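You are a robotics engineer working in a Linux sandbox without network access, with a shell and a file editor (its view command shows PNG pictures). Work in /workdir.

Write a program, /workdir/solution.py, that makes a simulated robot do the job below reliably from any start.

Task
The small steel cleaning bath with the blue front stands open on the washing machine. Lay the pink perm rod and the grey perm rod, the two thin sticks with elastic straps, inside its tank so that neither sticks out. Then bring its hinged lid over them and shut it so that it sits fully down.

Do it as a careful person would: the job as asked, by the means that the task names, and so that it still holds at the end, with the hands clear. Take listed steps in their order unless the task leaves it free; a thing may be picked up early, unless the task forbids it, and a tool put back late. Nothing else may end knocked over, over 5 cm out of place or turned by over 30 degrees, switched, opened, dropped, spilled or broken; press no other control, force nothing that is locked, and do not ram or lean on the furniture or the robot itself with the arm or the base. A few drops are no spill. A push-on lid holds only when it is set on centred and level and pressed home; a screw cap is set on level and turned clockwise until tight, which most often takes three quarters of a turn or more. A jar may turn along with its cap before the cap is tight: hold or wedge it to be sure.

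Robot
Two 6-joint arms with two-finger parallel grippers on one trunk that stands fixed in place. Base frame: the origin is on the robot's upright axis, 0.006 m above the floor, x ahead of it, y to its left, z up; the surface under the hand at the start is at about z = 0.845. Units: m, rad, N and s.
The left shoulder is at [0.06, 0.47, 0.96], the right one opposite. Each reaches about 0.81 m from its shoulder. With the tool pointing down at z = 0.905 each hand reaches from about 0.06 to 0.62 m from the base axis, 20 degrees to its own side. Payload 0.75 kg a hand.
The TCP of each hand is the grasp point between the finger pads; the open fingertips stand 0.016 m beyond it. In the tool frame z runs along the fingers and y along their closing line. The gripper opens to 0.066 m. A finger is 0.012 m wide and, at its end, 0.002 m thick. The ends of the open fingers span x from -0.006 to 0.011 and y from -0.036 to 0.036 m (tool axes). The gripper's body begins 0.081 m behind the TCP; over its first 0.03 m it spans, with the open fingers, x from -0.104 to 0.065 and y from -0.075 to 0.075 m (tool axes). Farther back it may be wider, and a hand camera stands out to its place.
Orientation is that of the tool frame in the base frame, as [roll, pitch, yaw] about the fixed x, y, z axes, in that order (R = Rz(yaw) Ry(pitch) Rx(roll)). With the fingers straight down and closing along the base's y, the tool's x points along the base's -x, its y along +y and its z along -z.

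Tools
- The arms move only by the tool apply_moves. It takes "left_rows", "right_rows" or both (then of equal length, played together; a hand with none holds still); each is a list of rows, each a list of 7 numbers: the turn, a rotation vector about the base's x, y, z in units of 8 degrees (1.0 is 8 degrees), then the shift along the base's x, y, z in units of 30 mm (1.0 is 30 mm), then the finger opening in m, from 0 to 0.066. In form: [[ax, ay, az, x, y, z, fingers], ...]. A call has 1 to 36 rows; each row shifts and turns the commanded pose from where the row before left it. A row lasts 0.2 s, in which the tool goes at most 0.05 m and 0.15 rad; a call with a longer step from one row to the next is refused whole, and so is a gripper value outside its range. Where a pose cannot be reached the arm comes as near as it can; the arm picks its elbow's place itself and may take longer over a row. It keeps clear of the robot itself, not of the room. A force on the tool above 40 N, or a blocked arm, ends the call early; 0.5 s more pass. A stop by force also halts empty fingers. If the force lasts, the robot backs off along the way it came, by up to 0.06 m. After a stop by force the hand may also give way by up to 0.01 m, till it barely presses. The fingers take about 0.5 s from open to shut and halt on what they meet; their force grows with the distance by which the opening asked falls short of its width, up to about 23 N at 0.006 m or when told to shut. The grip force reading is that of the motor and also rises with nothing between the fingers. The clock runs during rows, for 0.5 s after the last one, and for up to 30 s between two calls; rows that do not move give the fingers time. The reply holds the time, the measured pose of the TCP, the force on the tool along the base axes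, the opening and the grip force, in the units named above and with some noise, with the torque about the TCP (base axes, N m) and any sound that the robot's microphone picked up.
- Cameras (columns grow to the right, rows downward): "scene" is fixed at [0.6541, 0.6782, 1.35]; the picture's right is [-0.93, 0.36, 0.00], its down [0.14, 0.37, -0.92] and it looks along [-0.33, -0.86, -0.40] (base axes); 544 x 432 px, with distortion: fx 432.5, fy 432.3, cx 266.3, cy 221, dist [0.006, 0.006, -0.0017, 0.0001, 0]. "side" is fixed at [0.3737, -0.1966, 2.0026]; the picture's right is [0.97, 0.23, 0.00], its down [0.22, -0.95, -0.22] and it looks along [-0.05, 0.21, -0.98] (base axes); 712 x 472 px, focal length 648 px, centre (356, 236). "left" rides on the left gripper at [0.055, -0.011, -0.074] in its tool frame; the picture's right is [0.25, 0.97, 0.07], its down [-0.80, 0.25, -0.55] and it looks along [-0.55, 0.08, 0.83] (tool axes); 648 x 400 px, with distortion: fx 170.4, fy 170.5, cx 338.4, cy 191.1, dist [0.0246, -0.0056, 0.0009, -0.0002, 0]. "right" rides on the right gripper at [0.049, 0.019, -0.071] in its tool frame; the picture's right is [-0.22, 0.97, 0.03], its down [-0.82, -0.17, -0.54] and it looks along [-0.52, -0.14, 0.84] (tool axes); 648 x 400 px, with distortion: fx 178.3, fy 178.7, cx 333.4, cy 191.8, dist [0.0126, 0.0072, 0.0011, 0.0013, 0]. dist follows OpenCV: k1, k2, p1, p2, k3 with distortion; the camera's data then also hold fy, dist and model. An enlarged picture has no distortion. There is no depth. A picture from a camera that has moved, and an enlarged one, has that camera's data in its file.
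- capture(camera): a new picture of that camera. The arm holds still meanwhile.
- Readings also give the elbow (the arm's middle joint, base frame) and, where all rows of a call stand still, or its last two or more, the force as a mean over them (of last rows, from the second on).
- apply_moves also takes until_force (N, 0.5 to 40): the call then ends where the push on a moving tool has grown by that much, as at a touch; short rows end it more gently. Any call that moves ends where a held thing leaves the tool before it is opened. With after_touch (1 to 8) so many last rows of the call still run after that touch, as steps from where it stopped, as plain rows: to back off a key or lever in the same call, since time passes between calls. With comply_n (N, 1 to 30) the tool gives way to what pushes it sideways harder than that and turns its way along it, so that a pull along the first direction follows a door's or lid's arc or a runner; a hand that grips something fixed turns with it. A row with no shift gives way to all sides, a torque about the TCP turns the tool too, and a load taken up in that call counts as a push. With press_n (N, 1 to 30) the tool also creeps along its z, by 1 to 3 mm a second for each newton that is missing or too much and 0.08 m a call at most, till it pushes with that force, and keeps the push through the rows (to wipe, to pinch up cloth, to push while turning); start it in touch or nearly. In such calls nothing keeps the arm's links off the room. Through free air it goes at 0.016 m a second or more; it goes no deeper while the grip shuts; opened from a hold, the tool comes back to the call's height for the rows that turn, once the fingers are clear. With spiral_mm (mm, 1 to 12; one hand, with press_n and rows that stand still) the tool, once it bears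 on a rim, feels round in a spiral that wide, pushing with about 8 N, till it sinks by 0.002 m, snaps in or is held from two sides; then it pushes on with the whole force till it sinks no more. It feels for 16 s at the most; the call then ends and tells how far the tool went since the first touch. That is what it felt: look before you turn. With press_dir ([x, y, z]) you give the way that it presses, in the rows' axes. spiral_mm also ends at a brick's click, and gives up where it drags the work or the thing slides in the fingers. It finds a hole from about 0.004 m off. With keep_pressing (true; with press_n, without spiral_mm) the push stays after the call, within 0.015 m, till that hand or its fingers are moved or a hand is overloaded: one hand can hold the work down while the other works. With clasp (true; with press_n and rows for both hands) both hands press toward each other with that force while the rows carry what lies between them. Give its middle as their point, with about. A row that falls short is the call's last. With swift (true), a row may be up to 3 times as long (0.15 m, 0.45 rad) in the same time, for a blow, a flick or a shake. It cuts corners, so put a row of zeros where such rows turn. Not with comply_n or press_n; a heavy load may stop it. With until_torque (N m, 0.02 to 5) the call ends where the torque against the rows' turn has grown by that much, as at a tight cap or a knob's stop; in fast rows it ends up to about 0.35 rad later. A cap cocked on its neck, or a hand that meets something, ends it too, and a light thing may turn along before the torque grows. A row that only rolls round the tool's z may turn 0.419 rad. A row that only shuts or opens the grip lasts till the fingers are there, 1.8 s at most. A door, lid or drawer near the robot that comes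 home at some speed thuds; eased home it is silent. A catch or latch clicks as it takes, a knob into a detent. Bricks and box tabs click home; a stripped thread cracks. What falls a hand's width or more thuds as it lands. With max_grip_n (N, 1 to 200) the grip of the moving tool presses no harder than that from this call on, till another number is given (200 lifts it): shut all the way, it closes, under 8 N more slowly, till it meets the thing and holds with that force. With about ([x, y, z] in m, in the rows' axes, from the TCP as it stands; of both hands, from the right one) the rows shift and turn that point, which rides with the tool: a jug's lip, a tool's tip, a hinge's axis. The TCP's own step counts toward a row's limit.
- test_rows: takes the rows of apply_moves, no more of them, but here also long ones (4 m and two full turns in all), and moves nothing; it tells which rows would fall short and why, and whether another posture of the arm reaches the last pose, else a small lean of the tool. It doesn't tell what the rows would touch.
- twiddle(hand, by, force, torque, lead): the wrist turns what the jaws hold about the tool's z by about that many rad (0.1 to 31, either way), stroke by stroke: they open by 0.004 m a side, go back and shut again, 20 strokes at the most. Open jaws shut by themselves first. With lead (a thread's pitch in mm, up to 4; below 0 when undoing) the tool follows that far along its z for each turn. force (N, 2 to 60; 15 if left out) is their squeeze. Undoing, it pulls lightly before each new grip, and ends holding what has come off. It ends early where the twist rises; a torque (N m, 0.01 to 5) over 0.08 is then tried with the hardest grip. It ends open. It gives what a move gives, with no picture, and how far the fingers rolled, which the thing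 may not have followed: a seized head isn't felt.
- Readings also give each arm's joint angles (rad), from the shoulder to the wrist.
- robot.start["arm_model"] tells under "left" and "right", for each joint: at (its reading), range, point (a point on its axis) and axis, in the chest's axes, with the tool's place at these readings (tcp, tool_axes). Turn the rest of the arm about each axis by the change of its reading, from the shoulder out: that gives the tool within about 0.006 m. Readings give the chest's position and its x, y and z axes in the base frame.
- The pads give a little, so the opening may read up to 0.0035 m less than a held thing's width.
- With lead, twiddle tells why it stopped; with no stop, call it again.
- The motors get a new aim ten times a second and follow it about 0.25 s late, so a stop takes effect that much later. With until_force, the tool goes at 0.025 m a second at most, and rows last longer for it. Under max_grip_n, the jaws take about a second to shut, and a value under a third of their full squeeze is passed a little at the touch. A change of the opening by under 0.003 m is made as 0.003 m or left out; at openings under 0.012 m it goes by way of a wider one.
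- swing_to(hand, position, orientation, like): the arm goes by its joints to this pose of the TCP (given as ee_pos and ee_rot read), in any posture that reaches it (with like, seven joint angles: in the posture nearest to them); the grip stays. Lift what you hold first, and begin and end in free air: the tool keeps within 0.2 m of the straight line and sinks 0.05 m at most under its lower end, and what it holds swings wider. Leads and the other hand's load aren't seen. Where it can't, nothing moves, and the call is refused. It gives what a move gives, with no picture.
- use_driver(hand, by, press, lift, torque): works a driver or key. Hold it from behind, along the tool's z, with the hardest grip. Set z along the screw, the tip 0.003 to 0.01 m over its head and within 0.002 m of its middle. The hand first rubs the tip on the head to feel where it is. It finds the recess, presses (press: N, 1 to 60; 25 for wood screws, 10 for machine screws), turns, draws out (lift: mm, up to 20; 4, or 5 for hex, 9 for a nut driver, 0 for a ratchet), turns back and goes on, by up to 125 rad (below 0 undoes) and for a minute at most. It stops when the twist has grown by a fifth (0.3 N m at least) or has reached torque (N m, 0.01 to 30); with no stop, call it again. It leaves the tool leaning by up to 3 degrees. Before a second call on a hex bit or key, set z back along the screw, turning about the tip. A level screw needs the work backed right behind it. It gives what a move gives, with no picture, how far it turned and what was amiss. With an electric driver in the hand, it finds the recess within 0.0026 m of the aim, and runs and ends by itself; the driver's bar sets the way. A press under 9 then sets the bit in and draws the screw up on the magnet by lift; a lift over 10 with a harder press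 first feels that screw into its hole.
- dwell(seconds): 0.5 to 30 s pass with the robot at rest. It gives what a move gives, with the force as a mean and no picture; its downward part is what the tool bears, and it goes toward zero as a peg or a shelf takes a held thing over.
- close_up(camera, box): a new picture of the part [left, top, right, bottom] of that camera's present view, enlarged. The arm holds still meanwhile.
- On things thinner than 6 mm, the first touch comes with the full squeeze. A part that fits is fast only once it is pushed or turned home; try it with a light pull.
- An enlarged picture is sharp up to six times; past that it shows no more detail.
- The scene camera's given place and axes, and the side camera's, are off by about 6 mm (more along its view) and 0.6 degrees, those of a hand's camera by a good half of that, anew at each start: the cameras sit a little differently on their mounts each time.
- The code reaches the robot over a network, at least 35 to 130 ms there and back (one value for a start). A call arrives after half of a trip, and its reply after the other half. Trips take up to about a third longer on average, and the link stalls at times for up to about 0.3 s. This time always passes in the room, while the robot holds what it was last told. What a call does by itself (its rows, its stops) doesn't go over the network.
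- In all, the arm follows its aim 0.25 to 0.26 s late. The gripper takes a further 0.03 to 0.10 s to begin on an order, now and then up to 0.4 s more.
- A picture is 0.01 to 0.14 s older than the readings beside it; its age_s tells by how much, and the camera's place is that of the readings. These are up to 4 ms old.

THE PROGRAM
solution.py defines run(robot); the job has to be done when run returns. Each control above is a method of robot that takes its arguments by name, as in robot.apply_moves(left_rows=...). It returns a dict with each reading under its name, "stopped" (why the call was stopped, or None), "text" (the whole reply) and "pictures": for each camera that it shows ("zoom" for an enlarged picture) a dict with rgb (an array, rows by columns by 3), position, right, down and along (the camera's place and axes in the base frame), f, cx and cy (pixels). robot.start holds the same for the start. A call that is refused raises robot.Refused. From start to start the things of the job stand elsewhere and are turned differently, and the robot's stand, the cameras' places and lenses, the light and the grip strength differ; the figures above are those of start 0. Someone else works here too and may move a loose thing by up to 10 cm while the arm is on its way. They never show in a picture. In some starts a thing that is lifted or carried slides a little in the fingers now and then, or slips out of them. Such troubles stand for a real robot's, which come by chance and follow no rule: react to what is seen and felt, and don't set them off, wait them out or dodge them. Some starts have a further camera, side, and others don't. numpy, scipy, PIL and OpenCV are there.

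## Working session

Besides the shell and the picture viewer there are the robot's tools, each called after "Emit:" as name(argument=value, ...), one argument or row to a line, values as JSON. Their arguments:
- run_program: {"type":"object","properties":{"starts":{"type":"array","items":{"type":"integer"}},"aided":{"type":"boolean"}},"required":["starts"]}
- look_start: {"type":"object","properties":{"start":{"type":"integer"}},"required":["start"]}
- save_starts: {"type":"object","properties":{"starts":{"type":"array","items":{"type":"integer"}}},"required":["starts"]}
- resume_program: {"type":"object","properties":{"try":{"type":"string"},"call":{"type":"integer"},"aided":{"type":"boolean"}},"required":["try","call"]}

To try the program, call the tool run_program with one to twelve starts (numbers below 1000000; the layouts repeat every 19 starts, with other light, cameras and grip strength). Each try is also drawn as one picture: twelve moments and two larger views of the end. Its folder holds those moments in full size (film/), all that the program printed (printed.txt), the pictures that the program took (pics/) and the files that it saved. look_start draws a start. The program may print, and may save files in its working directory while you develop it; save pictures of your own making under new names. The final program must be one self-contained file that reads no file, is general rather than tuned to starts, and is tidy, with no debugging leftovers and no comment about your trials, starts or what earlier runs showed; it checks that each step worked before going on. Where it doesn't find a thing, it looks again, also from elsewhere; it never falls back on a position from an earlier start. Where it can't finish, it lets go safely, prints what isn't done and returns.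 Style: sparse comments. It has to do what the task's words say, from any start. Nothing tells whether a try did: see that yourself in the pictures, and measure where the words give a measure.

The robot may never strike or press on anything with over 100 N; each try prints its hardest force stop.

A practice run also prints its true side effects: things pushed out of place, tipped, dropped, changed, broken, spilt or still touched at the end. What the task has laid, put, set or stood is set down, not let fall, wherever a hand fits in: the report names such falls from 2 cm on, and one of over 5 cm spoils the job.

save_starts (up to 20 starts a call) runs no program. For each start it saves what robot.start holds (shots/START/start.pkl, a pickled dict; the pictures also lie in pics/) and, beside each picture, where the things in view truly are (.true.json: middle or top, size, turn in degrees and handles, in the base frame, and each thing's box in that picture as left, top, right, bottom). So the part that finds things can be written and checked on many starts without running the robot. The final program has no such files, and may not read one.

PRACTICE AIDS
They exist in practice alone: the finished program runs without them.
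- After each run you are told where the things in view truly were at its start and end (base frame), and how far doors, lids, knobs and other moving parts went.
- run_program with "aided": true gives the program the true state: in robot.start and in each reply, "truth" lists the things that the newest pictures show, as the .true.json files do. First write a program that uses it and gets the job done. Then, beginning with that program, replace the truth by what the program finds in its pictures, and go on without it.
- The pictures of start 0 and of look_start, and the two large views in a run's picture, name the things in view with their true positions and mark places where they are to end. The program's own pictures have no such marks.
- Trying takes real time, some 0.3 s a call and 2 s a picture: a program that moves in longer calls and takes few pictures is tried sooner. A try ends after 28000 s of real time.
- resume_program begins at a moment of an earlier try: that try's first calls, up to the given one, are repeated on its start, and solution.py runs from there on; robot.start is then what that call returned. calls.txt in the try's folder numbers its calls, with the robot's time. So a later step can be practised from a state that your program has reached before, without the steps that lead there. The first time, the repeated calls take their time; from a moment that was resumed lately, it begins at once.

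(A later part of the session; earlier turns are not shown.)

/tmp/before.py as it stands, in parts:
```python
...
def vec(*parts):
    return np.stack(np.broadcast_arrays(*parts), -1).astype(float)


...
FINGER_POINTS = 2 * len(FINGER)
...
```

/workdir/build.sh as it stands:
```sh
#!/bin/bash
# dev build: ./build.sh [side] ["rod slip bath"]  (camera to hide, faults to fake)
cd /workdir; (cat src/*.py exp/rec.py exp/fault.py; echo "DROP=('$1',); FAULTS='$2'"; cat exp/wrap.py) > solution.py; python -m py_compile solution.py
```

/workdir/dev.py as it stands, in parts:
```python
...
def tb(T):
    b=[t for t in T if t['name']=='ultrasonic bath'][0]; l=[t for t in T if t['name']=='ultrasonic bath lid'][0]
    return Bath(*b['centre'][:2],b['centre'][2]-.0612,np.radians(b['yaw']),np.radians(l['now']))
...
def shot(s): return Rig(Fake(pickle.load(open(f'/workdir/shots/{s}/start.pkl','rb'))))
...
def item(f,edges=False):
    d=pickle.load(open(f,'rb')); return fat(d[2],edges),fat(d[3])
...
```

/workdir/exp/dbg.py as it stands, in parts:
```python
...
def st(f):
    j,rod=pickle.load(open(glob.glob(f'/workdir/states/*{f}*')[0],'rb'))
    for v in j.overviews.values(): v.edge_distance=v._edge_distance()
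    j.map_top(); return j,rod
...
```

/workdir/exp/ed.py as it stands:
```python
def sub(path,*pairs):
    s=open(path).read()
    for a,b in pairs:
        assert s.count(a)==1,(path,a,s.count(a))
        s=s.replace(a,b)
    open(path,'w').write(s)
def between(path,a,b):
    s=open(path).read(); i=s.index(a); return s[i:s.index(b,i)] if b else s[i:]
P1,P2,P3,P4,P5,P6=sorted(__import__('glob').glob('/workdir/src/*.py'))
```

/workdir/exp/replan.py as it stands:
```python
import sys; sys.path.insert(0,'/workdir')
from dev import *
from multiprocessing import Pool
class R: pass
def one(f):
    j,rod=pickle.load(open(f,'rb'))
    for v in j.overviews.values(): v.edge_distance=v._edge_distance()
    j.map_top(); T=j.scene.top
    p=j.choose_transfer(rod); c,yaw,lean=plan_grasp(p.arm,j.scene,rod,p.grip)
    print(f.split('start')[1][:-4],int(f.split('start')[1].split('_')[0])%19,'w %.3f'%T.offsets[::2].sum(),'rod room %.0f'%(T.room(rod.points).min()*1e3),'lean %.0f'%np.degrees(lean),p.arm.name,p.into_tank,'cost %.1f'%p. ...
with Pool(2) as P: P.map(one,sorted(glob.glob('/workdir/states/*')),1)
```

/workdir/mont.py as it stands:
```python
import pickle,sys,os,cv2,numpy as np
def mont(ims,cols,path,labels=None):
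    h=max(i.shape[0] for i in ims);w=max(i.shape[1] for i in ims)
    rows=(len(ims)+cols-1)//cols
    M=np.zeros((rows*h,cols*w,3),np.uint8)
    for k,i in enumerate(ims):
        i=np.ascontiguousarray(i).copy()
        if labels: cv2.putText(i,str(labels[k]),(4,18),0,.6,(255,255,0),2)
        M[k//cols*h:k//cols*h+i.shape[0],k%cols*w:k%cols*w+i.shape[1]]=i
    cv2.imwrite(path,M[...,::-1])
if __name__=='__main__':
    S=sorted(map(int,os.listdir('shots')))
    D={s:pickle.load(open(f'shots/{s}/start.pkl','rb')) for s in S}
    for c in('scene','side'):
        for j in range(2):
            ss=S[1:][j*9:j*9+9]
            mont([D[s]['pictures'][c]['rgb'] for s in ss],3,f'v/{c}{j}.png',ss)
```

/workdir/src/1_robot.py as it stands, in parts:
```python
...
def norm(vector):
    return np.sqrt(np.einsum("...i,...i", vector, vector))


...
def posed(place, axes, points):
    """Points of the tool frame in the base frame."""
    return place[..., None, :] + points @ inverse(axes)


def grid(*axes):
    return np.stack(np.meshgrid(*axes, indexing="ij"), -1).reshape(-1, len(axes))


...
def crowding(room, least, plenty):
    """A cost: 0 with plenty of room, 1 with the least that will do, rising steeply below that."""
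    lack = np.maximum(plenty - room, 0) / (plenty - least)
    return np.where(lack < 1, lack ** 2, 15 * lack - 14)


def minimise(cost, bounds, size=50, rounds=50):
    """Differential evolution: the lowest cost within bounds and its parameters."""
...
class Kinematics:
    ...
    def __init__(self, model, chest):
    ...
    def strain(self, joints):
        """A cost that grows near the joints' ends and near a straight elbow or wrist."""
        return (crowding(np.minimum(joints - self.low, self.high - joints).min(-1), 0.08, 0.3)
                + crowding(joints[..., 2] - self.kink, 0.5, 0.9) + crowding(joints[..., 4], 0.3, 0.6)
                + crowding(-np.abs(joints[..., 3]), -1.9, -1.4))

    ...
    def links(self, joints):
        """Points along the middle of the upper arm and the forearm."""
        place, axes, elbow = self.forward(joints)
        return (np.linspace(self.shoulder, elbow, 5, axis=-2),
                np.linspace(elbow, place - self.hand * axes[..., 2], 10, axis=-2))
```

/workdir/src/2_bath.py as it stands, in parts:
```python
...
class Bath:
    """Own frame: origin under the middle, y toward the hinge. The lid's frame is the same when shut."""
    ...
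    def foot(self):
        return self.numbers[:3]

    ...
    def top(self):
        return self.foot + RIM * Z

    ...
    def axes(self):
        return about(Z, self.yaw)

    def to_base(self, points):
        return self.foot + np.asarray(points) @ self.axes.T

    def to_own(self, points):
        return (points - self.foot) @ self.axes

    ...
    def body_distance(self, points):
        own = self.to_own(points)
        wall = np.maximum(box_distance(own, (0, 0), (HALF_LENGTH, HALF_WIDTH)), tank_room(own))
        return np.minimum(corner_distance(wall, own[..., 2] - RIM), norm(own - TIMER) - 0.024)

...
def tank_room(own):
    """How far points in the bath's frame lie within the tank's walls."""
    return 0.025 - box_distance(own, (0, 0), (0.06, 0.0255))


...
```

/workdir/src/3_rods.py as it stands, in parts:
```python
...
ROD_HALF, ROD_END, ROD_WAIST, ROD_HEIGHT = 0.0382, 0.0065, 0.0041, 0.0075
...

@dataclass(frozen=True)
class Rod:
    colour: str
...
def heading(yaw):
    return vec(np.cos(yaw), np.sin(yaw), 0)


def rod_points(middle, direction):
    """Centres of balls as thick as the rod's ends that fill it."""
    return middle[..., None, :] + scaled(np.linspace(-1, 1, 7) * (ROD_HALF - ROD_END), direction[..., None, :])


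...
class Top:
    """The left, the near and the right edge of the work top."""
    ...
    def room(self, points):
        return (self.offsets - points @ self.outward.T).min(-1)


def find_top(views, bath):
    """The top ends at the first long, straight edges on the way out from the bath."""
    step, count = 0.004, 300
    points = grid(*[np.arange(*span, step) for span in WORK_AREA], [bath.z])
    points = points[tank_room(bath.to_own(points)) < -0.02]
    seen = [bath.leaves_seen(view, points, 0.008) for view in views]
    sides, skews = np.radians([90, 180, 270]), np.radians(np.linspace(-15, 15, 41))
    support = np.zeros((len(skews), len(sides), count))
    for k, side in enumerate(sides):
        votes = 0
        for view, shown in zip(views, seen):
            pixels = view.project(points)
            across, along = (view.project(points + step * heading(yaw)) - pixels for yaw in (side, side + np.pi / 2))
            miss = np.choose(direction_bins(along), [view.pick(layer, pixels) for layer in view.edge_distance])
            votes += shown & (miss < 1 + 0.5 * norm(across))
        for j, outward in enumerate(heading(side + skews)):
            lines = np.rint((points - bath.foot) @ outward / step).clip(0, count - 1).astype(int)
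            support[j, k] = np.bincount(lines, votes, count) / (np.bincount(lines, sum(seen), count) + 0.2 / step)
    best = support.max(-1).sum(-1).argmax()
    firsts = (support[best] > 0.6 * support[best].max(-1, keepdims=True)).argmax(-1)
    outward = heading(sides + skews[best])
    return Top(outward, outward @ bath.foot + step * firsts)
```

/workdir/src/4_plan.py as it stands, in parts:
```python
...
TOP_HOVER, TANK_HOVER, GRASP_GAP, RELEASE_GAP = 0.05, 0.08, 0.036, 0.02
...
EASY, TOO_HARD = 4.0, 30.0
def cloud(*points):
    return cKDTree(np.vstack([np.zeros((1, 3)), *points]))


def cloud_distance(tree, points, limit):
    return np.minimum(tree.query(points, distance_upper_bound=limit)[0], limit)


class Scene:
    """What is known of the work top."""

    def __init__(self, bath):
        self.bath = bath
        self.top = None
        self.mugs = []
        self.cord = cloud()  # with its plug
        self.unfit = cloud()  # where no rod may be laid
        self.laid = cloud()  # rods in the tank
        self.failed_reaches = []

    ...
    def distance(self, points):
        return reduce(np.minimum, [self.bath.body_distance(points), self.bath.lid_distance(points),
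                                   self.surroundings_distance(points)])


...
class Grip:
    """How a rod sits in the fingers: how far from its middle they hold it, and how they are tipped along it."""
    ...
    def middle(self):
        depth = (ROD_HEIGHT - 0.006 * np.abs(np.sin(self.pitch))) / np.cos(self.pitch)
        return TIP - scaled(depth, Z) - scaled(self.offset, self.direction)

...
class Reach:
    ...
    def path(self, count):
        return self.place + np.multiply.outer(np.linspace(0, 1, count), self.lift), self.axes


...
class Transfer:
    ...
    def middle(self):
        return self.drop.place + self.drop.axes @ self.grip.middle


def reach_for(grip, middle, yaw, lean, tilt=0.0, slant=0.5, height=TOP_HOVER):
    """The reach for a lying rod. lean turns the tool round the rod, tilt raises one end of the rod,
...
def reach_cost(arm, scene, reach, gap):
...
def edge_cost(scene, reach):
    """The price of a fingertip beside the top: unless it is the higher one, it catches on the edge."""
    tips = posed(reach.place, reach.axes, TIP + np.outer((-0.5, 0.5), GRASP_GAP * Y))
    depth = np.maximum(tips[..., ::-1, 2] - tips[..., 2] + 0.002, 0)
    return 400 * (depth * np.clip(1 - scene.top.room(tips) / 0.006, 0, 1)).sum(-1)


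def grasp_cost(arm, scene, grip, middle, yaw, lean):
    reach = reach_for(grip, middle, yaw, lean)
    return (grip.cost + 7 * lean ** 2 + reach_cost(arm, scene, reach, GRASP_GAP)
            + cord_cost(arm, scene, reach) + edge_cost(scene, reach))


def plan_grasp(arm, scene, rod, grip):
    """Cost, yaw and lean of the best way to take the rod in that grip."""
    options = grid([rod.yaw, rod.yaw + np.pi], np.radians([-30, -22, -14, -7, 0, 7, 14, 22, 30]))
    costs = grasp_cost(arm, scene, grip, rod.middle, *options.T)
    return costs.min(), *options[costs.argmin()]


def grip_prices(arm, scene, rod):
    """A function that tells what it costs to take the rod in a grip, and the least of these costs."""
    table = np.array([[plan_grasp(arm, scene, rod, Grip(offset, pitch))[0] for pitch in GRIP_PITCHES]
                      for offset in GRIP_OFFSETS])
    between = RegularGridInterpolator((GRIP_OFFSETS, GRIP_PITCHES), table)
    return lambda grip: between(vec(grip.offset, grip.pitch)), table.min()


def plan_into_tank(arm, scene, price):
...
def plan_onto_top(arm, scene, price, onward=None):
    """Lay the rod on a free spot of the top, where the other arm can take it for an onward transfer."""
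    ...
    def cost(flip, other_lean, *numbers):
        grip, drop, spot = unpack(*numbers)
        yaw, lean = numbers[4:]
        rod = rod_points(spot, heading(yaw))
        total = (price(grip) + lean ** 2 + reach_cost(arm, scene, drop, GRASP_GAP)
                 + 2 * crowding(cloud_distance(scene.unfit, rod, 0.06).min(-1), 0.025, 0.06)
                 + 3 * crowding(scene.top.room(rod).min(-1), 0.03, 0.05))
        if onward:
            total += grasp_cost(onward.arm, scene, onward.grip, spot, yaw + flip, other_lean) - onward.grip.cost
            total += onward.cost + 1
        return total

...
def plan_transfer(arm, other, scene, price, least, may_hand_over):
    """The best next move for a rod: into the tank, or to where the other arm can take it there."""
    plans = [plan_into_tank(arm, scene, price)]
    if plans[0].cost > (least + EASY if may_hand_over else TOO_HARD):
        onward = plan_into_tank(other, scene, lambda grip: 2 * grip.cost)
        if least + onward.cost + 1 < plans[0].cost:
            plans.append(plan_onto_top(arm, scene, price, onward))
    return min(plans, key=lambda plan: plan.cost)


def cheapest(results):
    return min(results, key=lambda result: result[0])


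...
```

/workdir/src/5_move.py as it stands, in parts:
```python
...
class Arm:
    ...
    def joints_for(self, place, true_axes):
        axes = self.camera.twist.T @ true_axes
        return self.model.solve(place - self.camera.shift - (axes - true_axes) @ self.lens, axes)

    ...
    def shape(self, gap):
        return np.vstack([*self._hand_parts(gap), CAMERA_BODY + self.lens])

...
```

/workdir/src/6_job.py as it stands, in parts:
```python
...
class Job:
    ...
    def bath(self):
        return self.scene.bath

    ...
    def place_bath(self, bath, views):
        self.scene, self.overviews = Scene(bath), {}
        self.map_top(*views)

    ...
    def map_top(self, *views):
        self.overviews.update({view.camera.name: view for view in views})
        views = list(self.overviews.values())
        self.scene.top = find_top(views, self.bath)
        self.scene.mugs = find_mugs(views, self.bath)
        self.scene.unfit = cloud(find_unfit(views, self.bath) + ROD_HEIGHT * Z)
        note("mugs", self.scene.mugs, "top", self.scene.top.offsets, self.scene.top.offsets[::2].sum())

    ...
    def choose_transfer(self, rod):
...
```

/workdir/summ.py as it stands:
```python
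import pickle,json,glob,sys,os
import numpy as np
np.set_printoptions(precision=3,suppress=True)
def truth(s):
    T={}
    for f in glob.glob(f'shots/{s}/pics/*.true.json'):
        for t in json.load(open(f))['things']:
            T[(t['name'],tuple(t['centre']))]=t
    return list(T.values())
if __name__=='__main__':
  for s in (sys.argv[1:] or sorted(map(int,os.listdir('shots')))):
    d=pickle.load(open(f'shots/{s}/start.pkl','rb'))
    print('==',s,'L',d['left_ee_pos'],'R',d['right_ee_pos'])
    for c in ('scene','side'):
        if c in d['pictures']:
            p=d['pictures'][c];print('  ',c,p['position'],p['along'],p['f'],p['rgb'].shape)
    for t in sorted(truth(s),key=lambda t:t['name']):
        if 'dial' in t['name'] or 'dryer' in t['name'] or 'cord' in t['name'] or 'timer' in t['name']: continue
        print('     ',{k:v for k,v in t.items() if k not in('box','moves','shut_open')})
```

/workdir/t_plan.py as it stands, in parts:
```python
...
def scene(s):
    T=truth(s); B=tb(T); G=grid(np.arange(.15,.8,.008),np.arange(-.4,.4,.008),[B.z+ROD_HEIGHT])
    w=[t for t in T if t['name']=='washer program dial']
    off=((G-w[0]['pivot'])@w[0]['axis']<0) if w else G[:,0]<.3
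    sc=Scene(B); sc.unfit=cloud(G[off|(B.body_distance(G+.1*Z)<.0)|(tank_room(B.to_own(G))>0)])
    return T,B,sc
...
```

```bash
cd /workdir; export OMP_NUM_THREADS=1 OPENBLAS_NUM_THREADS=1
cat > exp/relay_free.py <<'E'
exec(open('/workdir/exp/dbg.py').read().split("if __name__")[0])
from multiprocessing import Pool
j,rod=st('972852_26'); arm,other=j.rig.arms; scene=j.scene; bath=scene.bath
dev.GRIP_PITCHES=np.radians(np.arange(-66, 67, 6))
price,least=grip_prices(arm,scene,rod)
def go(a):
    XB,YB,PM,LM,OLM=a
    def parts(flip,oo,op,ol,offset,pitch,x,y,yaw,lean):
        grip, spot = Grip(offset, pitch), vec(x, y, scene.bath.z + ROD_HEIGHT); drop=reach_for(grip, spot, yaw, lean); r=rod_points(spot, heading(yaw))
        return np.array([price(grip),lean**2,reach_cost(arm,scene,drop,RELEASE_GAP),2*crowding(cloud_distance(scene.unfit,r,.06).min(-1),.008,.03),3*crowding(scene.top.room(r).min(-1),.025,.05),grasp_cost(other,scene,Grip(oo,op),spot,yaw+flip,ol)])
    total,n=cheapest(minimise(lambda *n:parts(*n).sum(0),[(f,f),(-.027,.027),(-PM,PM),(-OLM,OLM),(-.027,.027),(-PM,PM),XB,YB,(yaw-.9,yaw+.9),(-LM,LM)],rounds=90) for f in(0,np.pi) for yaw in np.arange(4)*np.pi/2)
    print(a,'%.1f'%total,parts(*n[:,None])[:,0].round(1),n.round(3))
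    spot=vec(*n[6:8],bath.z+ROD_HEIGHT); print('   edge',scene.top.room(rod_points(spot,heading(n[8]))).min())
    for A,d,gap in((arm,reach_for(Grip(*n[4:6]),spot,n[8],n[9]),RELEASE_GAP),(other,reach_for(Grip(*n[1:3]),spot,n[8]+n[0],n[3]),GRASP_GAP)):
        P=posed(*d.path(2),A.shape(gap)); q=A.joints_for(*d.path(2))
        print('   ',A.name,'z',d.axes[:,2].round(2),'room',(scene.distance(P).min(1)*1e3).round(),'palm h %.0f'%((P[0,FINGER_POINTS:,2].min()-bath.z)*1e3),'strain',A.model.strain(q).round(1),'fore',(scene.distance(A.model.links(q)[1]).min(-1)*1e3).round(),np.degrees(q[0]).round(),flush=True)
with Pool(2) as P: P.map(go,[((.3,.42),(0,.14),.94,.7,.52),((.53,.7),(-.1,.1),.94,.7,.52),((.53,.7),(-.1,.1),1.15,1.2,.52),((.45,.56),(.05,.2),1.15,1.2,.52)],1)
E
time python exp/relay_free.py
```

```text
((0.53, 0.7), (-0.1, 0.1), 0.94, 0.7, 0.52) 11.1 [1.8 0.3 4.4 0.  0.  4.6] [ 0.    -0.027 -0.876  0.242  0.027  0.615  0.597 -0.031  1.324 -0.559]
   edge 0.24863443935615082
    left z [ 0.28 -0.67 -0.69] room [21. 23.] palm h 15 strain [1.4 0.4] fore [92. 98.] [35. 61. 40. 34. 43. 82.]
    right z [ 0.04  0.78 -0.62] room [15. 38.] palm h 15 strain [0.7 0.3] fore [163. 205.] [ 26.  58.  47.  53.  59. -66.]
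((0.3, 0.42), (0, 0.14), 0.94, 0.7, 0.52) 6.2 [0.7 0.1 0.  1.9 0.1 3.3] [ 0.     0.004  0.029 -0.475 -0.     0.525  0.347  0.069  1.732  0.298]
   edge 0.04458098176613262
    left z [-0.17 -0.54 -0.83] room [30. 37.] palm h 36 strain [0. 0.] fore [119. 123.] [ 42.  26. 100.  44.  47. 117.]
    right z [ 0.46  0.04 -0.89] room [26. 29.] palm h 47 strain [0.5 0.6] fore [68. 75.] [ 71.  52.  47. -26.  71. -21.]
((0.53, 0.7), (-0.1, 0.1), 1.15, 1.2, 0.52) 11.0 [1.8 0.3 4.  0.  0.  4.8] [ 0.    -0.027 -0.877  0.223  0.027  0.615  0.6   -0.029  1.333 -0.559]
   edge 0.24987390189752645
    left z [ 0.29 -0.66 -0.69] room [23. 25.] palm h 15 strain [1.4 0.4] fore [93. 99.] [35. 61. 40. 34. 43. 83.]
    right z [ 0.04  0.78 -0.62] room [15. 39.] palm h 15 strain [0.8 0.4] fore [163. 204.] [ 26.  59.  45.  52.  59. -66.]
((0.45, 0.56), (0.05, 0.2), 1.15, 1.2, 0.52) 25.2 [ 0.5  0.   0.   0.1  0.  24.5] [ 0.    -0.027 -0.9    0.009  0.005  0.     0.45   0.158  0.453 -0.21 ]
   edge 0.10233871737814793
    left z [ 0.09 -0.19 -0.98] room [40. 40.] palm h 73 strain [0. 0.] fore [126. 125.] [36. 29. 89.  7. 51. 58.]
    right z [ 0.7   0.35 -0.62] room [20. 16.] palm h 13 strain [1.4 0.4] fore [54. 62.] [ 68.  61.  40. -47.  47.  66.]
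real	0m30.226s
user	0m50.617s
sys	0m0.191s
```

```bash
cd /workdir; cat t_plan.py; python - <<'E'
from dev import *
for s in range(19):
    if s==17: continue
    T=truth(s); b=tb(T)
    print(s,np.round(b.foot[:2],2),int(np.degrees(b.yaw)),[(np.round(t['centre'][:2],2).tolist(),round(norm(np.array(t['centre'][:2])-b.foot[:2]),2).item()) for t in T if t['name']=='perm rod'])
E
```

```text
from dev import *
import dev
def scene(s):
    T=truth(s); B=tb(T); G=grid(np.arange(.15,.8,.008),np.arange(-.4,.4,.008),[B.z+ROD_HEIGHT])
    w=[t for t in T if t['name']=='washer program dial']
    off=((G-w[0]['pivot'])@w[0]['axis']<0) if w else G[:,0]<.3
    sc=Scene(B); sc.unfit=cloud(G[off|(B.body_distance(G+.1*Z)<.0)|(tank_room(B.to_own(G))>0)])
    return T,B,sc
def room(sc,P):
    d=sc.distance(posed(*P.drop.path(4),P.arm.shape(RELEASE_GAP))).min(-1)*1e3
    return f'{d.min():.0f}/{d[-1]:.0f}'
def free(s):
    T,B,sc=scene(s); out=f'{s} bath {B.x:.2f} {B.y:.2f} {np.degrees(B.yaw):.0f} lid {np.degrees(B.lid):.0f}'; t=time.time()
    for a in shot(s).arms:
        P=plan_into_tank(a,sc,lambda g:g.cost)
        out+=f' | {a.name[0]} {P.cost:.1f} o{P.grip.offset*1e3:.0f} p{np.degrees(P.grip.pitch):.0f} room {room(sc,P)} z{(P.middle[2]-B.z)*1e3:.0f} tilt{np.degrees(np.arcsin((P.drop.axes@P.grip.direction)[2])):.0f} rod{(B.body_distance(posed(*P.drop.path(6),P.grip.points)).min()-ROD_END)*1e3:.0f} str{a.model.strain(a.joints_for(*P.drop.path(2))).max():.1f}'
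    return out+f' {time.time()-t:.0f}s'
def one(s):
    T,B,sc=scene(s); out=f'{s}'; t=time.time()
    J=Job(shot(s).robot); J.scene=sc
    for r in sorted([t for t in T if t['name']=='perm rod'],key=lambda t:t['centre'][1]):
        rod=Rod('p',np.array(r['centre']),np.radians(r['yaw']))
        try: P=J.choose_transfer(rod)
        except Setback as e: out+=f' | {e}'; continue
        c,y,l=plan_grasp(P.arm,sc,rod,P.grip); g=reach_for(P.grip,rod.middle,y,l); d=sc.distance(posed(*g.path(2),P.arm.shape(GRASP_GAP))).min(-1)*1e3
        out+=f' | {P.arm.name[0]} {P.cost:.1f} o{P.grip.offset*1e3:.0f} p{np.degrees(P.grip.pitch):.0f} grasp {c:.1f} lean{np.degrees(l):.0f} {d[0]:.0f}/{d[1]:.0f} drop {room(sc,P)}'+('' if P.into_tank else f' RELAY {P.drop.place[:2].round(2)}')
    return out+f' {time.time()-t:.0f}s'
if __name__=='__main__':
    from multiprocessing import Pool
    for o in Pool(2).imap(globals()[sys.argv[1]],sys.argv[2:] or [s for s in range(19) if s!=17]): print(o)
0 [0.37 0.02] 73 [([0.54, 0.16], 0.22), ([0.58, -0.13], 0.25)]
1 [0.38 0.02] -83 [([0.48, -0.17], 0.21), ([0.53, 0.33], 0.34)]
2 [0.43 0.13] 76 [([0.39, -0.16], 0.29), ([0.39, 0.31], 0.18)]
3 [0.52 0.04] 14 [([0.43, 0.16], 0.15), ([0.57, -0.26], 0.3)]
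4 [0.54 0.03] -119 [([0.5, -0.12], 0.16), ([0.41, 0.28], 0.28)]
5 [0.36 0.01] -91 [([0.4, -0.32], 0.33), ([0.59, 0.16], 0.28)]
6 [0.39 0.02] -133 [([0.46, 0.25], 0.24), ([0.39, -0.23], 0.25)]
7 [0.49 0.04] -99 [([0.37, -0.19], 0.26), ([0.32, 0.17], 0.21)]
8 [0.52 0.04] -119 [([0.56, -0.19], 0.23), ([0.48, 0.24], 0.21)]
9 [0.55 0.05] -67 [([0.41, -0.24], 0.32), ([0.48, 0.26], 0.21)]
10 [0.46 0.  ] 3 [([0.65, 0.2], 0.27), ([0.64, -0.24], 0.31)]
11 [ 0.51 -0.07] -139 [([0.37, 0.28], 0.37), ([0.43, -0.23], 0.18)]
12 [0.39 0.09] -96 [([0.38, -0.16], 0.25), ([0.52, 0.23], 0.19)]
13 [0.46 0.02] 8 [([0.6, 0.17], 0.21), ([0.39, -0.16], 0.18)]
14 [ 0.41 -0.04] 26 [([0.39, 0.2], 0.25), ([0.45, -0.22], 0.18)]
15 [0.43 0.11] 97 [([0.4, 0.3], 0.19), ([0.41, -0.14], 0.25)]
16 [0.46 0.13] -149 [([0.56, -0.08], 0.24), ([0.3, 0.32], 0.25)]
18 [0.37 0.09] 14 [([0.52, 0.18], 0.18), ([0.37, -0.13], 0.22)]
```

```bash
cd /workdir; export OMP_NUM_THREADS=1 OPENBLAS_NUM_THREADS=1; python - <<'E'
exec(open('/workdir/exp/ed.py').read())
sub(P4,("2 * crowding(cloud_distance(scene.unfit, rod, 0.06).min(-1), 0.025, 0.06)","3 * crowding(cloud_distance(scene.unfit, rod, 0.05).min(-1), 0.008, 0.05)"),
("3 * crowding(scene.top.room(rod).min(-1), 0.03, 0.05)","3 * crowding(scene.top.room(rod).min(-1), 0.03, 0.055)"),
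(between(P4,"    plans = [plan_into_tank(arm, scene, price)]","def cheapest"),'''    best = plan_into_tank(arm, scene, price)
    for onward_price, bearable in ((lambda grip: 2 * grip.cost, EASY), (FAR_GRIP.change_cost, 2 * EASY)):
        if best.cost > (least + bearable if may_hand_over else TOO_HARD):
            onward = plan_into_tank(other, scene, onward_price)
            if least + onward.cost + 1 < best.cost:
                best = min(best, plan_onto_top(arm, scene, price, onward), key=lambda plan: plan.cost)
    return best


'''),
('''@dataclass(frozen=True)
class Reach:''','''FAR_GRIP = Grip(-0.024, -0.85)  # for a rod at the end of an arm's reach


@dataclass(frozen=True)
class Reach:'''))
E
cat > exp/synth.py <<'E'
import sys; sys.path.insert(0,'/workdir')
from dev import *
import dev
from multiprocessing import Pool
def make(s):
    g=np.random.default_rng(s//2)
    while True:
        B=Bath(g.uniform(.36,.56),g.uniform(-.08,.14),.85,g.uniform(-np.pi,np.pi),np.radians(g.uniform(92,100)))
        out=heading(np.radians(np.array([90,180,270])+g.uniform(-7,7))); c=vec(g.uniform(.27,.35),g.uniform(-.03,.08),0); top=Top(out,out@c+(.298,0,.298))
        if top.room(B.to_base(grid([-.1,.1],[-.066,.066],[0]))).min()>-.008: break
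    a=B.to_base([.05,.066,.01]); d=heading(B.yaw+np.pi/2); e=a+heading(B.yaw+np.pi/2+g.uniform(-1.2,1.2))*g.uniform(.06,.25); t=np.linspace(0,1,60)[:,None]
    cord=(1-t)**2*a+2*t*(1-t)*(a+.2*d)+t*t*e; cord=np.vstack([cord,e+grid(*[np.linspace(-.02,.02,5)]*2,[0,.015])])
    rods=[]
    for sg in(1,-1):
        while True:
            r=Rod('p',vec(g.uniform(.31,.65),B.y+sg*g.uniform(.12,.33),B.z+ROD_HEIGHT),g.uniform(0,np.pi))
            if top.room(r.points).min()>0 and top.room(r.middle)>.015 and B.body_distance(r.points).min()>.025 and norm(r.middle-B.foot)<.37 and cloud_distance(cloud(cord),r.points,1).min()>.015: rods.append(r); break
    G=grid(np.arange(.15,.75,.006),np.arange(-.32,.32,.006),[B.z+ROD_HEIGHT])
    sc=Scene(B); sc.top=top; sc.cord=cloud(cord)
    sc.unfit=cloud(G[(top.room(G)<0)|(tank_room(B.to_own(G))>-.019)|(cloud_distance(cloud(cord,rods[0].points,rods[1].points),G,1)<.015)])
    return sc,rods[s%2]
def one(s):
    sc,rod=make(s); B=sc.bath; J=Job(shot(0).robot); J.scene=sc; t=time.time()
    out=f'{s} bath {B.x:.2f} {B.y:.2f} {np.degrees(B.yaw):.0f} rod {rod.middle[:2].round(2)}'
    try: P=J.choose_transfer(rod)
    except Setback as e: return 99,out+' NONE'
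    return P.cost,out+f' {P.arm.name[0]} {P.cost:.1f} grasp {plan_grasp(P.arm,sc,rod,P.grip)[0]:.1f}'+(f' z{(P.middle[2]-B.z)*1e3:.0f}' if P.into_tank else f' RELAY {P.middle[:2].round(2)} edge {sc.top.room(posed(P.drop.place,P.drop.axes,P.grip.points)).min()*1e3:.0f}')+f' {time.time()-t:.0f}s'
if __name__=='__main__':
    S=list(map(int,sys.argv[1:])) or range(100)
    Rs=Pool(2).map(one,S,1); C=np.array([r[0] for r in Rs]); print([(k,int((C>k).sum())) for k in(5,8,12,20,30)],'relays',sum('RELAY' in r[1] for r in Rs))
    for c,o in sorted(Rs)[::-1]:
        if c>7 or len(S)<30: print(o)
E
time python exp/synth.py
```

```text
[(5, 17), (8, 3), (12, 2), (20, 0), (30, 0)] relays 28
57 bath 0.53 0.11 96 rod [ 0.59 -0.02] r 18.9 grasp 15.1 RELAY [ 0.37 -0.07] edge 54 15s
43 bath 0.52 0.05 76 rod [ 0.65 -0.11] r 12.8 grasp 3.4 z96 20s
21 bath 0.55 -0.03 118 rod [ 0.63 -0.18] r 9.3 grasp 2.0 RELAY [0.37 0.  ] edge 55 17s
14 bath 0.49 0.12 99 rod [0.42 0.24] l 8.0 grasp 5.6 z96 3s
20 bath 0.55 -0.03 118 rod [0.64 0.26] l 7.9 grasp 0.9 z96 7s
42 bath 0.52 0.05 76 rod [0.54 0.21] l 7.7 grasp 0.3 z96 9s
81 bath 0.51 0.07 159 rod [ 0.53 -0.06] r 7.6 grasp 1.2 RELAY [ 0.42 -0.12] edge 54 15s
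88 bath 0.50 -0.08 107 rod [0.5  0.09] l 7.3 grasp 0.5 RELAY [0.37 0.05] edge 55 11s
89 bath 0.50 -0.08 107 rod [ 0.64 -0.25] r 7.2 grasp 2.1 z96 6s
85 bath 0.51 0.02 129 rod [ 0.39 -0.22] r 7.1 grasp 0.0 RELAY [ 0.41 -0.14] edge 44 12s
real	6m50.015s
user	12m19.417s
sys	1m9.889s
```

```bash
cd /workdir; export OMP_NUM_THREADS=1 OPENBLAS_NUM_THREADS=1; cat > exp/top3.py <<'E'
exec(open('/workdir/exp/dbg.py').read().split("if __name__")[0])
exec(open('/workdir/exp/ed.py').read())
src=between(P3,'def find_top',None)
var={'0.6':src,'0.7':src.replace('> 0.6 *','> 0.7 *'),'0.8':src.replace('> 0.6 *','> 0.8 *')}
F={}
for k,s in var.items(): d=dict(vars(dev)); exec(s,d); F[k]=d['find_top']
E={k:[] for k in F}
for f in sorted(glob.glob('/workdir/states/*')):
    j,rod=st(os.path.basename(f)[:-4]); V=j.overviews; ref=F['0.7'](list(V.values()),j.bath); r0=ref.offsets-ref.outward@j.bath.foot
    row=[f[-14:-4],'%.3f'%ref.offsets[::2].sum()]
    for k,g in F.items():
        row.append('|')
        for names in (list(V),['scene'],['scene','left'],['scene','right']):
            t=g([V[n] for n in names],j.bath); e=np.rint((t.offsets-t.outward@j.bath.foot-r0)*1e3).astype(int); row.append('ok' if np.abs(e).max()<=8 else ','.join(map(str,e)))
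    print(*row)
E
python exp/top3.py
```

```text
t446527_23 0.596 | ok -200,8,-4 ok -200,8,8 | ok -196,20,-4 ok -196,20,8 | ok -196,20,-4 0,24,-4 -196,20,8
rt60223_17 0.600 | ok ok ok ok | ok ok -4,0,24 ok | ok ok -4,0,24 0,-4,24
t117287_23 0.600 | ok -340,80,20 4,4,-12 ok | ok -260,80,32 ok ok | ok -260,84,40 ok ok
t187933_27 0.600 | ok ok ok ok | ok ok ok ok | ok ok ok ok
t667374_30 0.600 | ok 4,8,-12 0,12,-8 4,4,-12 | ok 4,28,-12 0,12,-8 ok | ok 4,32,-4 0,28,-8 ok
rt90294_18 0.600 | ok 4,4,-20 4,8,-24 ok | ok 4,4,-16 4,16,-20 ok | ok 4,20,-16 4,20,-20 4,20,0
rt13615_28 0.604 | ok -360,0,8 ok -8,-12,0 | ok -12,4,8 ok -8,-12,4 | ok ok ok ok
t177658_28 0.596 | ok ok ok ok | ok ok ok ok | ok ok ok ok
t335028_28 0.596 | ok ok 0,0,28 -4,48,0 | ok ok 0,0,28 0,48,4 | ok 4,48,8 4,0,32 0,48,4
t341353_33 0.592 | ok ok 0,16,4 ok | ok ok 0,24,8 ok | ok ok 0,24,8 ok
t435639_24 0.588 | -140,0,0 -148,0,-4 -136,0,0 -144,0,0 | ok -144,84,-4 ok -144,0,0 | ok -140,84,-4 4,88,4 -140,0,4
t466729_32 0.592 | ok -4,0,12 0,0,12 ok | ok 0,0,12 0,0,12 ok | 0,0,36 0,0,12 0,0,12 0,0,36
t475314_29 0.604 | ok -32,136,20 -4,-16,4 -12,0,0 | ok -32,136,28 -4,-16,4 ok | ok -28,136,32 0,-16,4 ok
t591014_29 0.596 | ok ok -8,28,20 ok | ok ok -4,88,24 ok | 0,12,4 ok -4,88,24 8,12,4
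t600947_31 0.596 | ok ok ok ok | ok ok ok ok | ok ok ok ok
t658962_29 0.596 | ok -16,72,-208 ok ok | ok -12,72,-144 ok ok | ok -12,72,-140 4,0,12 ok
t818770_32 0.604 | ok -16,4,-4 ok ok | ok -16,8,0 ok ok | ok -12,8,0 ok ok
t829887_21 0.592 | ok 192,72,-140 192,24,8 ok | ok 196,72,20 196,36,8 ok | ok 196,72,20 200,72,20 ok
972852_119 0.596 | ok ok ok ok | ok ok ok ok | ok 0,20,4 ok ok
t972852_26 0.596 | ok ok ok ok | ok 0,16,0 ok ok | ok 0,20,4 ok ok
t972852_65 0.596 | ok ok ok ok | ok ok ok ok | ok 0,20,4 ok ok
```

```bash
cd /workdir; export OMP_NUM_THREADS=1 OPENBLAS_NUM_THREADS=1; python - <<'E'
exec(open('/workdir/exp/ed.py').read())
sub(P3,("""    firsts = (support[best] > 0.6 * support[best].max(-1, keepdims=True)).argmax(-1)
""","""    faint, clear = (support[best] > share * support[best].max(-1, keepdims=True) for share in (0.5, 0.7))
    firsts = (faint & ndimage.maximum_filter1d(clear, int(0.1 / step))).argmax(-1)
"""))
sub(P4,("""    def __init__(self, bath):
        self.bath = bath
        self.top = None
""","""    def __init__(self, bath, top):
        self.bath, self.top = bath, top
"""),
("""    depth = np.maximum(tips[..., ::-1, 2] - tips[..., 2] + 0.002, 0)
    return 400 * (depth * np.clip(1 - scene.top.room(tips) / 0.006, 0, 1)).sum(-1)
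""","""    beside = np.interp(scene.top.room(tips), (-0.06, -0.04, 0, 0.006), (0, 1, 1, 0))
    return 400 * (beside * np.maximum(tips[..., ::-1, 2] - tips[..., 2] + 0.002, 0)).sum(-1)
"""))
sub(P6,("Scene(bath), {}","Scene(bath, self.scene and self.scene.top), {}"),
("""        self.scene.top = find_top(views, self.bath)
""","""        if len(views) > 2 or not self.scene.top:
            self.scene.top = find_top(views, self.bath)
"""))
sub('exp/synth.py',("Scene(B); sc.top=top","Scene(B,top)"))
sub('exp/top3.py',("var={'0.6':src,'0.7':src.replace('> 0.6 *','> 0.7 *'),'0.8':src.replace('> 0.6 *','> 0.8 *')}","var={'0.7':src}"))
E
python exp/top3.py; python exp/replan.py; ./build.sh
```

```text
t446527_23 0.592 | ok -196,12,-4 4,12,-4 -236,12,0
rt60223_17 0.592 | ok -4,0,12 ok ok
t117287_23 0.592 | ok -260,84,20 ok ok
t187933_27 0.596 | ok ok ok ok
t667374_30 0.596 | ok 4,8,-12 ok 4,0,-12
rt90294_18 0.592 | ok 8,8,-16 8,12,-20 ok
rt13615_28 0.600 | ok -12,4,-4 ok ok
t177658_28 0.596 | ok ok ok ok
t335028_28 0.596 | ok ok ok ok
t341353_33 0.592 | ok ok -4,16,4 ok
t435639_24 0.588 | ok -148,84,-4 ok -144,0,0
t466729_32 0.588 | ok 0,0,12 ok ok
t475314_29 0.596 | ok -32,152,16 ok ok
t591014_29 0.592 | ok 12,4,-12 -4,52,16 ok
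t600947_31 0.592 | ok ok ok ok
t658962_29 0.596 | ok -16,72,-144 ok ok
t818770_32 0.600 | ok -16,4,-4 ok ok
t829887_21 0.580 | ok 184,68,16 188,24,8 ok
972852_119 0.592 | ok ok ok ok
t972852_26 0.596 | ok ok ok ok
t972852_65 0.596 | ok ok ok ok
446527_23 8 w 0.592 rod room 30 lean -14 right True cost 5.1 [0.522 0.014 0.944] room 236
117287_23 0 w 0.592 rod room 170 lean 0 left True cost 1.3 [0.376 0.015 0.938] room 42
60223_17 12 w 0.592 rod room 52 lean 0 right True cost 2.1 [0.407 0.072 0.942] room 98
187933_27 4 w 0.596 rod room 126 lean 0 right True cost 4.0 [0.538 0.035 0.946] room 224
667374_30 18 w 0.596 rod room 130 lean -7 left True cost 2.4 [0.375 0.081 0.939] room 84
90294_18 6 w 0.592 rod room 46 lean 0 left True cost 0.5 [0.421 0.027 0.952] room 116
177658_28 8 w 0.596 rod room 35 lean 14 right True cost 3.4 [0.53  0.039 0.939] room 223
335028_28 1 w 0.596 rod room 39 lean -7 right True cost 1.3 [0.413 0.01  0.945] room 143
13615_28 11 w 0.600 rod room 20 lean 0 left False cost 2.5 [0.385 0.057 0.855] room 52
341353_33 18 w 0.592 rod room 131 lean -7 left True cost 2.8 [0.385 0.083 0.946] room 97
435639_24 7 w 0.588 rod room 59 lean 0 right True cost 2.6 [0.495 0.028 0.944] room 172
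466729_32 13 w 0.588 rod room 138 lean 0 left True cost 4.2 [0.453 0.021 0.953] room 117
591014_29 0 w 0.592 rod room 166 lean 0 left True cost 1.3 [0.376 0.003 0.941] room 50
600947_31 15 w 0.592 rod room 27 lean 7 left True cost 0.6 [0.427 0.11  0.94 ] room 111
475314_29 10 w 0.596 rod room 52 lean 14 left True cost 6.6 [0.448 0.004 0.949] room 49
658962_29 4 w 0.596 rod room 124 lean 0 right False cost 3.4 [0.376 0.1   0.862] room 54
818770_32 3 w 0.600 rod room 84 lean 0 left False cost 5.0 [ 0.384 -0.116  0.858] room 54
829887_21 5 w 0.580 rod room -4 lean -7 right True cost 0.8 [ 0.346 -0.011  0.943] room 30
972852_119 14 w 0.592 rod room 8 lean -14 right True cost 10.9 [ 0.385 -0.032  0.939] room 41
972852_26 14 w 0.596 rod room 43 lean 14 left False cost 9.5 [0.352 0.072 0.85 ] room 44
972852_65 14 w 0.596 rod room 38 lean 0 left False cost 8.9 [0.353 0.069 0.851] room 46
```

Emit:
run_program(
  starts=[972852,14,33,190014,380033,570052],
)

```text
start 972852: the program ran to its end; ended at 484 s after 240 calls; force stops 0; side effects: none; picture: runs/021_start972852/film.png
truly, at the start (base frame, m): perm rod middle [0.392, 0.205, 0.864], turned 19.0 degrees; ultrasonic bath middle [0.412, -0.042, 0.918], turned 26.0 degrees; perm rod middle [0.449, -0.217, 0.864], turned 74.0 degrees; ultrasonic bath lid middle [0.379, 0.027, 1.053], turned to 100.0 degrees (shut 0.0, open 100.0); ultrasonic bath timer middle [0.49, -0.089, 0.911], turned to 0.0 degrees (shut 0.0, open 240.0); washer program dial middle [0.294, -0.047, 0.783], turned to -0.0 degrees (shut 0.0, open 315.0); ultrasonic bath cord middle [0.39, 0.105, 0.878]
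truly, at the end (base frame, m): perm rod middle [0.41, -0.026, 0.948], turned -138.0 degrees; ultrasonic bath middle [0.412, -0.042, 0.918], turned 26.0 degrees; perm rod middle [0.462, -0.022, 0.948], turned -86.0 degrees; ultrasonic bath lid middle [0.414, -0.046, 0.983], turned to -0.0 degrees (shut 0.0, open 100.0)
truly, parts that move: ultrasonic bath lid turns from 0 (shut) to 100 (open) degrees: 100 at the start, -0 to 100 on the way, -0 at the end; ultrasonic bath timer turns from 0 (shut) to 240 (open) degrees: 0 at the start, 0 to 0 on the way, 0 at the end; washer program dial turns from 0 (shut) to 315 (open) degrees: -0 at the start, -0 to -0 on the way, -0 at the end; washer soap drawer slides from 0 (shut) to 200 (open) mm: 0 at the start, 0 to 0 on the way, 0 at the end; washer door turns from 0 (shut) to 130 (open) degrees: 0 at the start, 0 to 0 on the way, 0 at the end; washer power button slides from 0 (shut) to 2 (open) mm: -0 at the start, -0 to -0 on the way, -0 at the end; tumble dryer water tank slides from 0 (shut) to 200 (open) mm: 0 at the start, 0 to 0 on the way, 0 at the end
Both rods lie in the tank and the lid is shut.

start 14: the program ran to its end; ended at 507 s after 245 calls; force stops 0; side effects: none; picture: runs/021_start14/film.png
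truly, at the start (base frame, m): perm rod middle [0.392, 0.205, 0.864], turned 19.0 degrees; ultrasonic bath middle [0.412, -0.042, 0.918], turned 26.0 degrees; perm rod middle [0.449, -0.217, 0.864], turned 74.0 degrees; ultrasonic bath lid middle [0.379, 0.027, 1.053], turned to 100.0 degrees (shut 0.0, open 100.0); ultrasonic bath timer middle [0.49, -0.089, 0.911], turned to 0.0 degrees (shut 0.0, open 240.0); ultrasonic bath cord middle [0.39, 0.105, 0.878]; washer program dial middle [0.294, -0.047, 0.783], turned to -0.0 degrees (shut 0.0, open 315.0); ultrasonic bath plug middle [0.47, 0.107, 0.876], turned -85.0 degrees
truly, at the end (base frame, m): perm rod middle [0.423, -0.037, 0.948], turned -84.0 degrees; ultrasonic bath middle [0.412, -0.042, 0.918], turned 26.0 degrees; perm rod middle [0.399, -0.049, 0.948], turned 94.0 degrees; ultrasonic bath lid middle [0.414, -0.046, 0.983], turned to -0.0 degrees (shut 0.0, open 100.0)
truly, parts that move: ultrasonic bath lid turns from 0 (shut) to 100 (open) degrees: 100 at the start, -0 to 100 on the way, -0 at the end; ultrasonic bath timer turns from 0 (shut) to 240 (open) degrees: 0 at the start, 0 to 0 on the way, 0 at the end; washer program dial turns from 0 (shut) to 315 (open) degrees: -0 at the start, -0 to -0 on the way, -0 at the end; washer soap drawer slides from 0 (shut) to 200 (open) mm: 0 at the start, 0 to 0 on the way, 0 at the end; washer start button slides from 0 (shut) to 2 (open) mm: -0 at the start, -0 to -0 on the way, -0 at the end; washer door turns from 0 (shut) to 130 (open) degrees: 0 at the start, 0 to 0 on the way, 0 at the end; washer power button slides from 0 (shut) to 2 (open) mm: -0 at the start, -0 to -0 on the way, -0 at the end; tumble dryer water tank slides from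 0 (shut) to 200 (open) mm: 0 at the start, 0 to 0 on the way, 0 at the end
Both rods lie in the tank and the lid is shut.

start 33: the program ran to its end; ended at 481 s after 230 calls; force stops 0; side effects: none; picture: runs/021_start33/film.png
truly, at the start (base frame, m): perm rod middle [0.392, 0.205, 0.864], turned 19.0 degrees; ultrasonic bath middle [0.412, -0.042, 0.918], turned 26.0 degrees; perm rod middle [0.449, -0.217, 0.864], turned 74.0 degrees; ultrasonic bath lid middle [0.379, 0.027, 1.053], turned to 100.0 degrees (shut 0.0, open 100.0); tumble dryer water tank middle [0.404, -0.494, 0.775], slid to 0.0 (shut 0.0, open 0.2); washer start button middle [0.329, -0.305, 0.767], slid to -0.0 (shut 0.0, open 0.002); tumble dryer program dial middle [0.341, -0.686, 0.783], turned to -0.0 degrees (shut 0.0, open 315.0)
truly, at the end (base frame, m): perm rod middle [0.378, -0.033, 0.949], turned 17.0 degrees; ultrasonic bath middle [0.412, -0.042, 0.918], turned 26.0 degrees; perm rod middle [0.456, -0.02, 0.948], turned 98.0 degrees; ultrasonic bath lid middle [0.414, -0.046, 0.983], turned to -0.0 degrees (shut 0.0, open 100.0)
truly, parts that move: ultrasonic bath lid turns from 0 (shut) to 100 (open) degrees: 100 at the start, -0 to 100 on the way, -0 at the end; tumble dryer water tank slides from 0 (shut) to 200 (open) mm: 0 at the start, 0 to 0 on the way, 0 at the end; washer start button slides from 0 (shut) to 2 (open) mm: -0 at the start, -0 to -0 on the way, -0 at the end; tumble dryer program dial turns from 0 (shut) to 315 (open) degrees: -0 at the start, -0 to -0 on the way, -0 at the end; ultrasonic bath timer turns from 0 (shut) to 240 (open) degrees: 0 at the start, 0 to 0 on the way, 0 at the end; washer soap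 drawer slides from 0 (shut) to 200 (open) mm: 0 at the start, 0 to 0 on the way, 0 at the end; washer program dial turns from 0 (shut) to 315 (open) degrees: -0 at the start, -0 to -0 on the way, -0 at the end; washer power button slides from 0 (shut) to 2 (open) mm: -0 at the start, -0 to -0 on the way, -0 at the end
Both rods lie in the tank and the lid is shut.

start 190014: the program ran to its end; ended at 714 s after 310 calls; force stops 0; side effects: none; picture: runs/021_start190014/film.png
truly, at the start (base frame, m): perm rod middle [0.392, 0.205, 0.864], turned 19.0 degrees; ultrasonic bath middle [0.412, -0.042, 0.918], turned 26.0 degrees; perm rod middle [0.449, -0.217, 0.864], turned 74.0 degrees; ultrasonic bath lid middle [0.379, 0.027, 1.053], turned to 100.0 degrees (shut 0.0, open 100.0); ultrasonic bath cord middle [0.39, 0.105, 0.878]; ultrasonic bath timer middle [0.49, -0.089, 0.911], turned to 0.0 degrees (shut 0.0, open 240.0); ultrasonic bath plug middle [0.47, 0.107, 0.876], turned -85.0 degrees; washer program dial middle [0.294, -0.047, 0.783], turned to -0.0 degrees (shut 0.0, open 315.0); washer soap drawer middle [0.366, 0.142, 0.776], slid to 0.0 (shut 0.0, open 0.2); washer power button middle [0.318, -0.2, 0.767], slid to -0.0 (shut 0.0, open 0.002)
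truly, at the end (base frame, m): perm rod middle [0.387, -0.03, 0.949], turned 18.0 degrees; ultrasonic bath middle [0.412, -0.042, 0.918], turned 26.0 degrees; perm rod middle [0.455, -0.022, 0.948], turned 98.0 degrees; ultrasonic bath lid middle [0.414, -0.046, 0.983], turned to -0.0 degrees (shut 0.0, open 100.0)
truly, parts that move: ultrasonic bath lid turns from 0 (shut) to 100 (open) degrees: 100 at the start, -0 to 100 on the way, -0 at the end; ultrasonic bath timer turns from 0 (shut) to 240 (open) degrees: 0 at the start, 0 to 0 on the way, 0 at the end; washer program dial turns from 0 (shut) to 315 (open) degrees: -0 at the start, -0 to -0 on the way, -0 at the end; washer soap drawer slides from 0 (shut) to 200 (open) mm: 0 at the start, 0 to 0 on the way, 0 at the end; washer power button slides from 0 (shut) to 2 (open) mm: -0 at the start, -0 to -0 on the way, -0 at the end; washer start button slides from 0 (shut) to 2 (open) mm: -0 at the start, -0 to -0 on the way, -0 at the end; washer door turns from 0 (shut) to 130 (open) degrees: 0 at the start, 0 to 0 on the way, 0 at the end; tumble dryer water tank slides from 0 (shut) to 200 (open) mm: 0 at the start, 0 to 0 on the way, 0 at the end
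Setback: the hands do not see the bath where it should be
Setback: the pink rod is not between the fingers
Both rods lie in the tank and the lid is shut.

start 380033: the program ran to its end; ended at 513 s after 239 calls; force stops 0; side effects: none; picture: runs/021_start380033/film.png
truly, at the start (base frame, m): perm rod middle [0.392, 0.205, 0.864], turned 19.0 degrees; ultrasonic bath middle [0.412, -0.042, 0.918], turned 26.0 degrees; perm rod middle [0.449, -0.217, 0.864], turned 74.0 degrees; ultrasonic bath lid middle [0.379, 0.027, 1.053], turned to 100.0 degrees (shut 0.0, open 100.0); ultrasonic bath timer middle [0.49, -0.089, 0.911], turned to 0.0 degrees (shut 0.0, open 240.0); washer program dial middle [0.294, -0.047, 0.783], turned to -0.0 degrees (shut 0.0, open 315.0); ultrasonic bath cord middle [0.39, 0.105, 0.878]
truly, at the end (base frame, m): perm rod middle [0.364, -0.038, 0.948], turned 37.0 degrees; ultrasonic bath middle [0.412, -0.042, 0.918], turned 26.0 degrees; perm rod middle [0.452, -0.023, 0.948], turned 88.0 degrees; ultrasonic bath lid middle [0.414, -0.046, 0.983], turned to -0.0 degrees (shut 0.0, open 100.0)
truly, parts that move: ultrasonic bath lid turns from 0 (shut) to 100 (open) degrees: 100 at the start, -0 to 100 on the way, -0 at the end; ultrasonic bath timer turns from 0 (shut) to 240 (open) degrees: 0 at the start, 0 to 0 on the way, 0 at the end; washer program dial turns from 0 (shut) to 315 (open) degrees: -0 at the start, -0 to -0 on the way, -0 at the end; washer soap drawer slides from 0 (shut) to 200 (open) mm: 0 at the start, 0 to 0 on the way, 0 at the end; washer start button slides from 0 (shut) to 2 (open) mm: -0 at the start, -0 to -0 on the way, -0 at the end; washer door turns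 from 0 (shut) to 130 (open) degrees: 0 at the start, 0 to 0 on the way, 0 at the end; tumble dryer water tank slides from 0 (shut) to 200 (open) mm: 0 at the start, 0 to 0 on the way, 0 at the end
Both rods lie in the tank and the lid is shut.

start 570052: the program ran to its end; ended at 484 s after 229 calls; force stops 0; side effects: none; picture: runs/021_start570052/film.png
truly, at the start (base frame, m): perm rod middle [0.392, 0.205, 0.864], turned 19.0 degrees; ultrasonic bath middle [0.412, -0.042, 0.918], turned 26.0 degrees; perm rod middle [0.449, -0.217, 0.864], turned 74.0 degrees; ultrasonic bath lid middle [0.379, 0.027, 1.053], turned to 100.0 degrees (shut 0.0, open 100.0); tumble dryer water tank middle [0.404, -0.494, 0.775], slid to 0.0 (shut 0.0, open 0.2); washer start button middle [0.329, -0.305, 0.767], slid to -0.0 (shut 0.0, open 0.002); tumble dryer program dial middle [0.341, -0.686, 0.783], turned to -0.0 degrees (shut 0.0, open 315.0)
truly, at the end (base frame, m): perm rod middle [0.429, -0.011, 0.948], turned 22.0 degrees; ultrasonic bath middle [0.412, -0.042, 0.918], turned 26.0 degrees; perm rod middle [0.39, -0.056, 0.948], turned 117.0 degrees; ultrasonic bath lid middle [0.414, -0.046, 0.983], turned to -0.0 degrees (shut 0.0, open 100.0)
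truly, parts that move: ultrasonic bath lid turns from 0 (shut) to 100 (open) degrees: 100 at the start, -0 to 100 on the way, -0 at the end; tumble dryer water tank slides from 0 (shut) to 200 (open) mm: 0 at the start, 0 to 0 on the way, 0 at the end; washer start button slides from 0 (shut) to 2 (open) mm: -0 at the start, -0 to -0 on the way, -0 at the end; tumble dryer program dial turns from 0 (shut) to 315 (open) degrees: -0 at the start, -0 to -0 on the way, -0 at the end; ultrasonic bath timer turns from 0 (shut) to 240 (open) degrees: 0 at the start, 0 to 0 on the way, 0 at the end; washer soap drawer slides from 0 (shut) to 200 (open) mm: 0 at the start, 0 to 0 on the way, 0 at the end; washer program dial turns from 0 (shut) to 315 (open) degrees: -0 at the start, -0 to -0 on the way, -0 at the end; washer power button slides from 0 (shut) to 2 (open) mm: -0 at the start, -0 to -0 on the way, -0 at the end
Both rods lie in the tank and the lid is shut.
```

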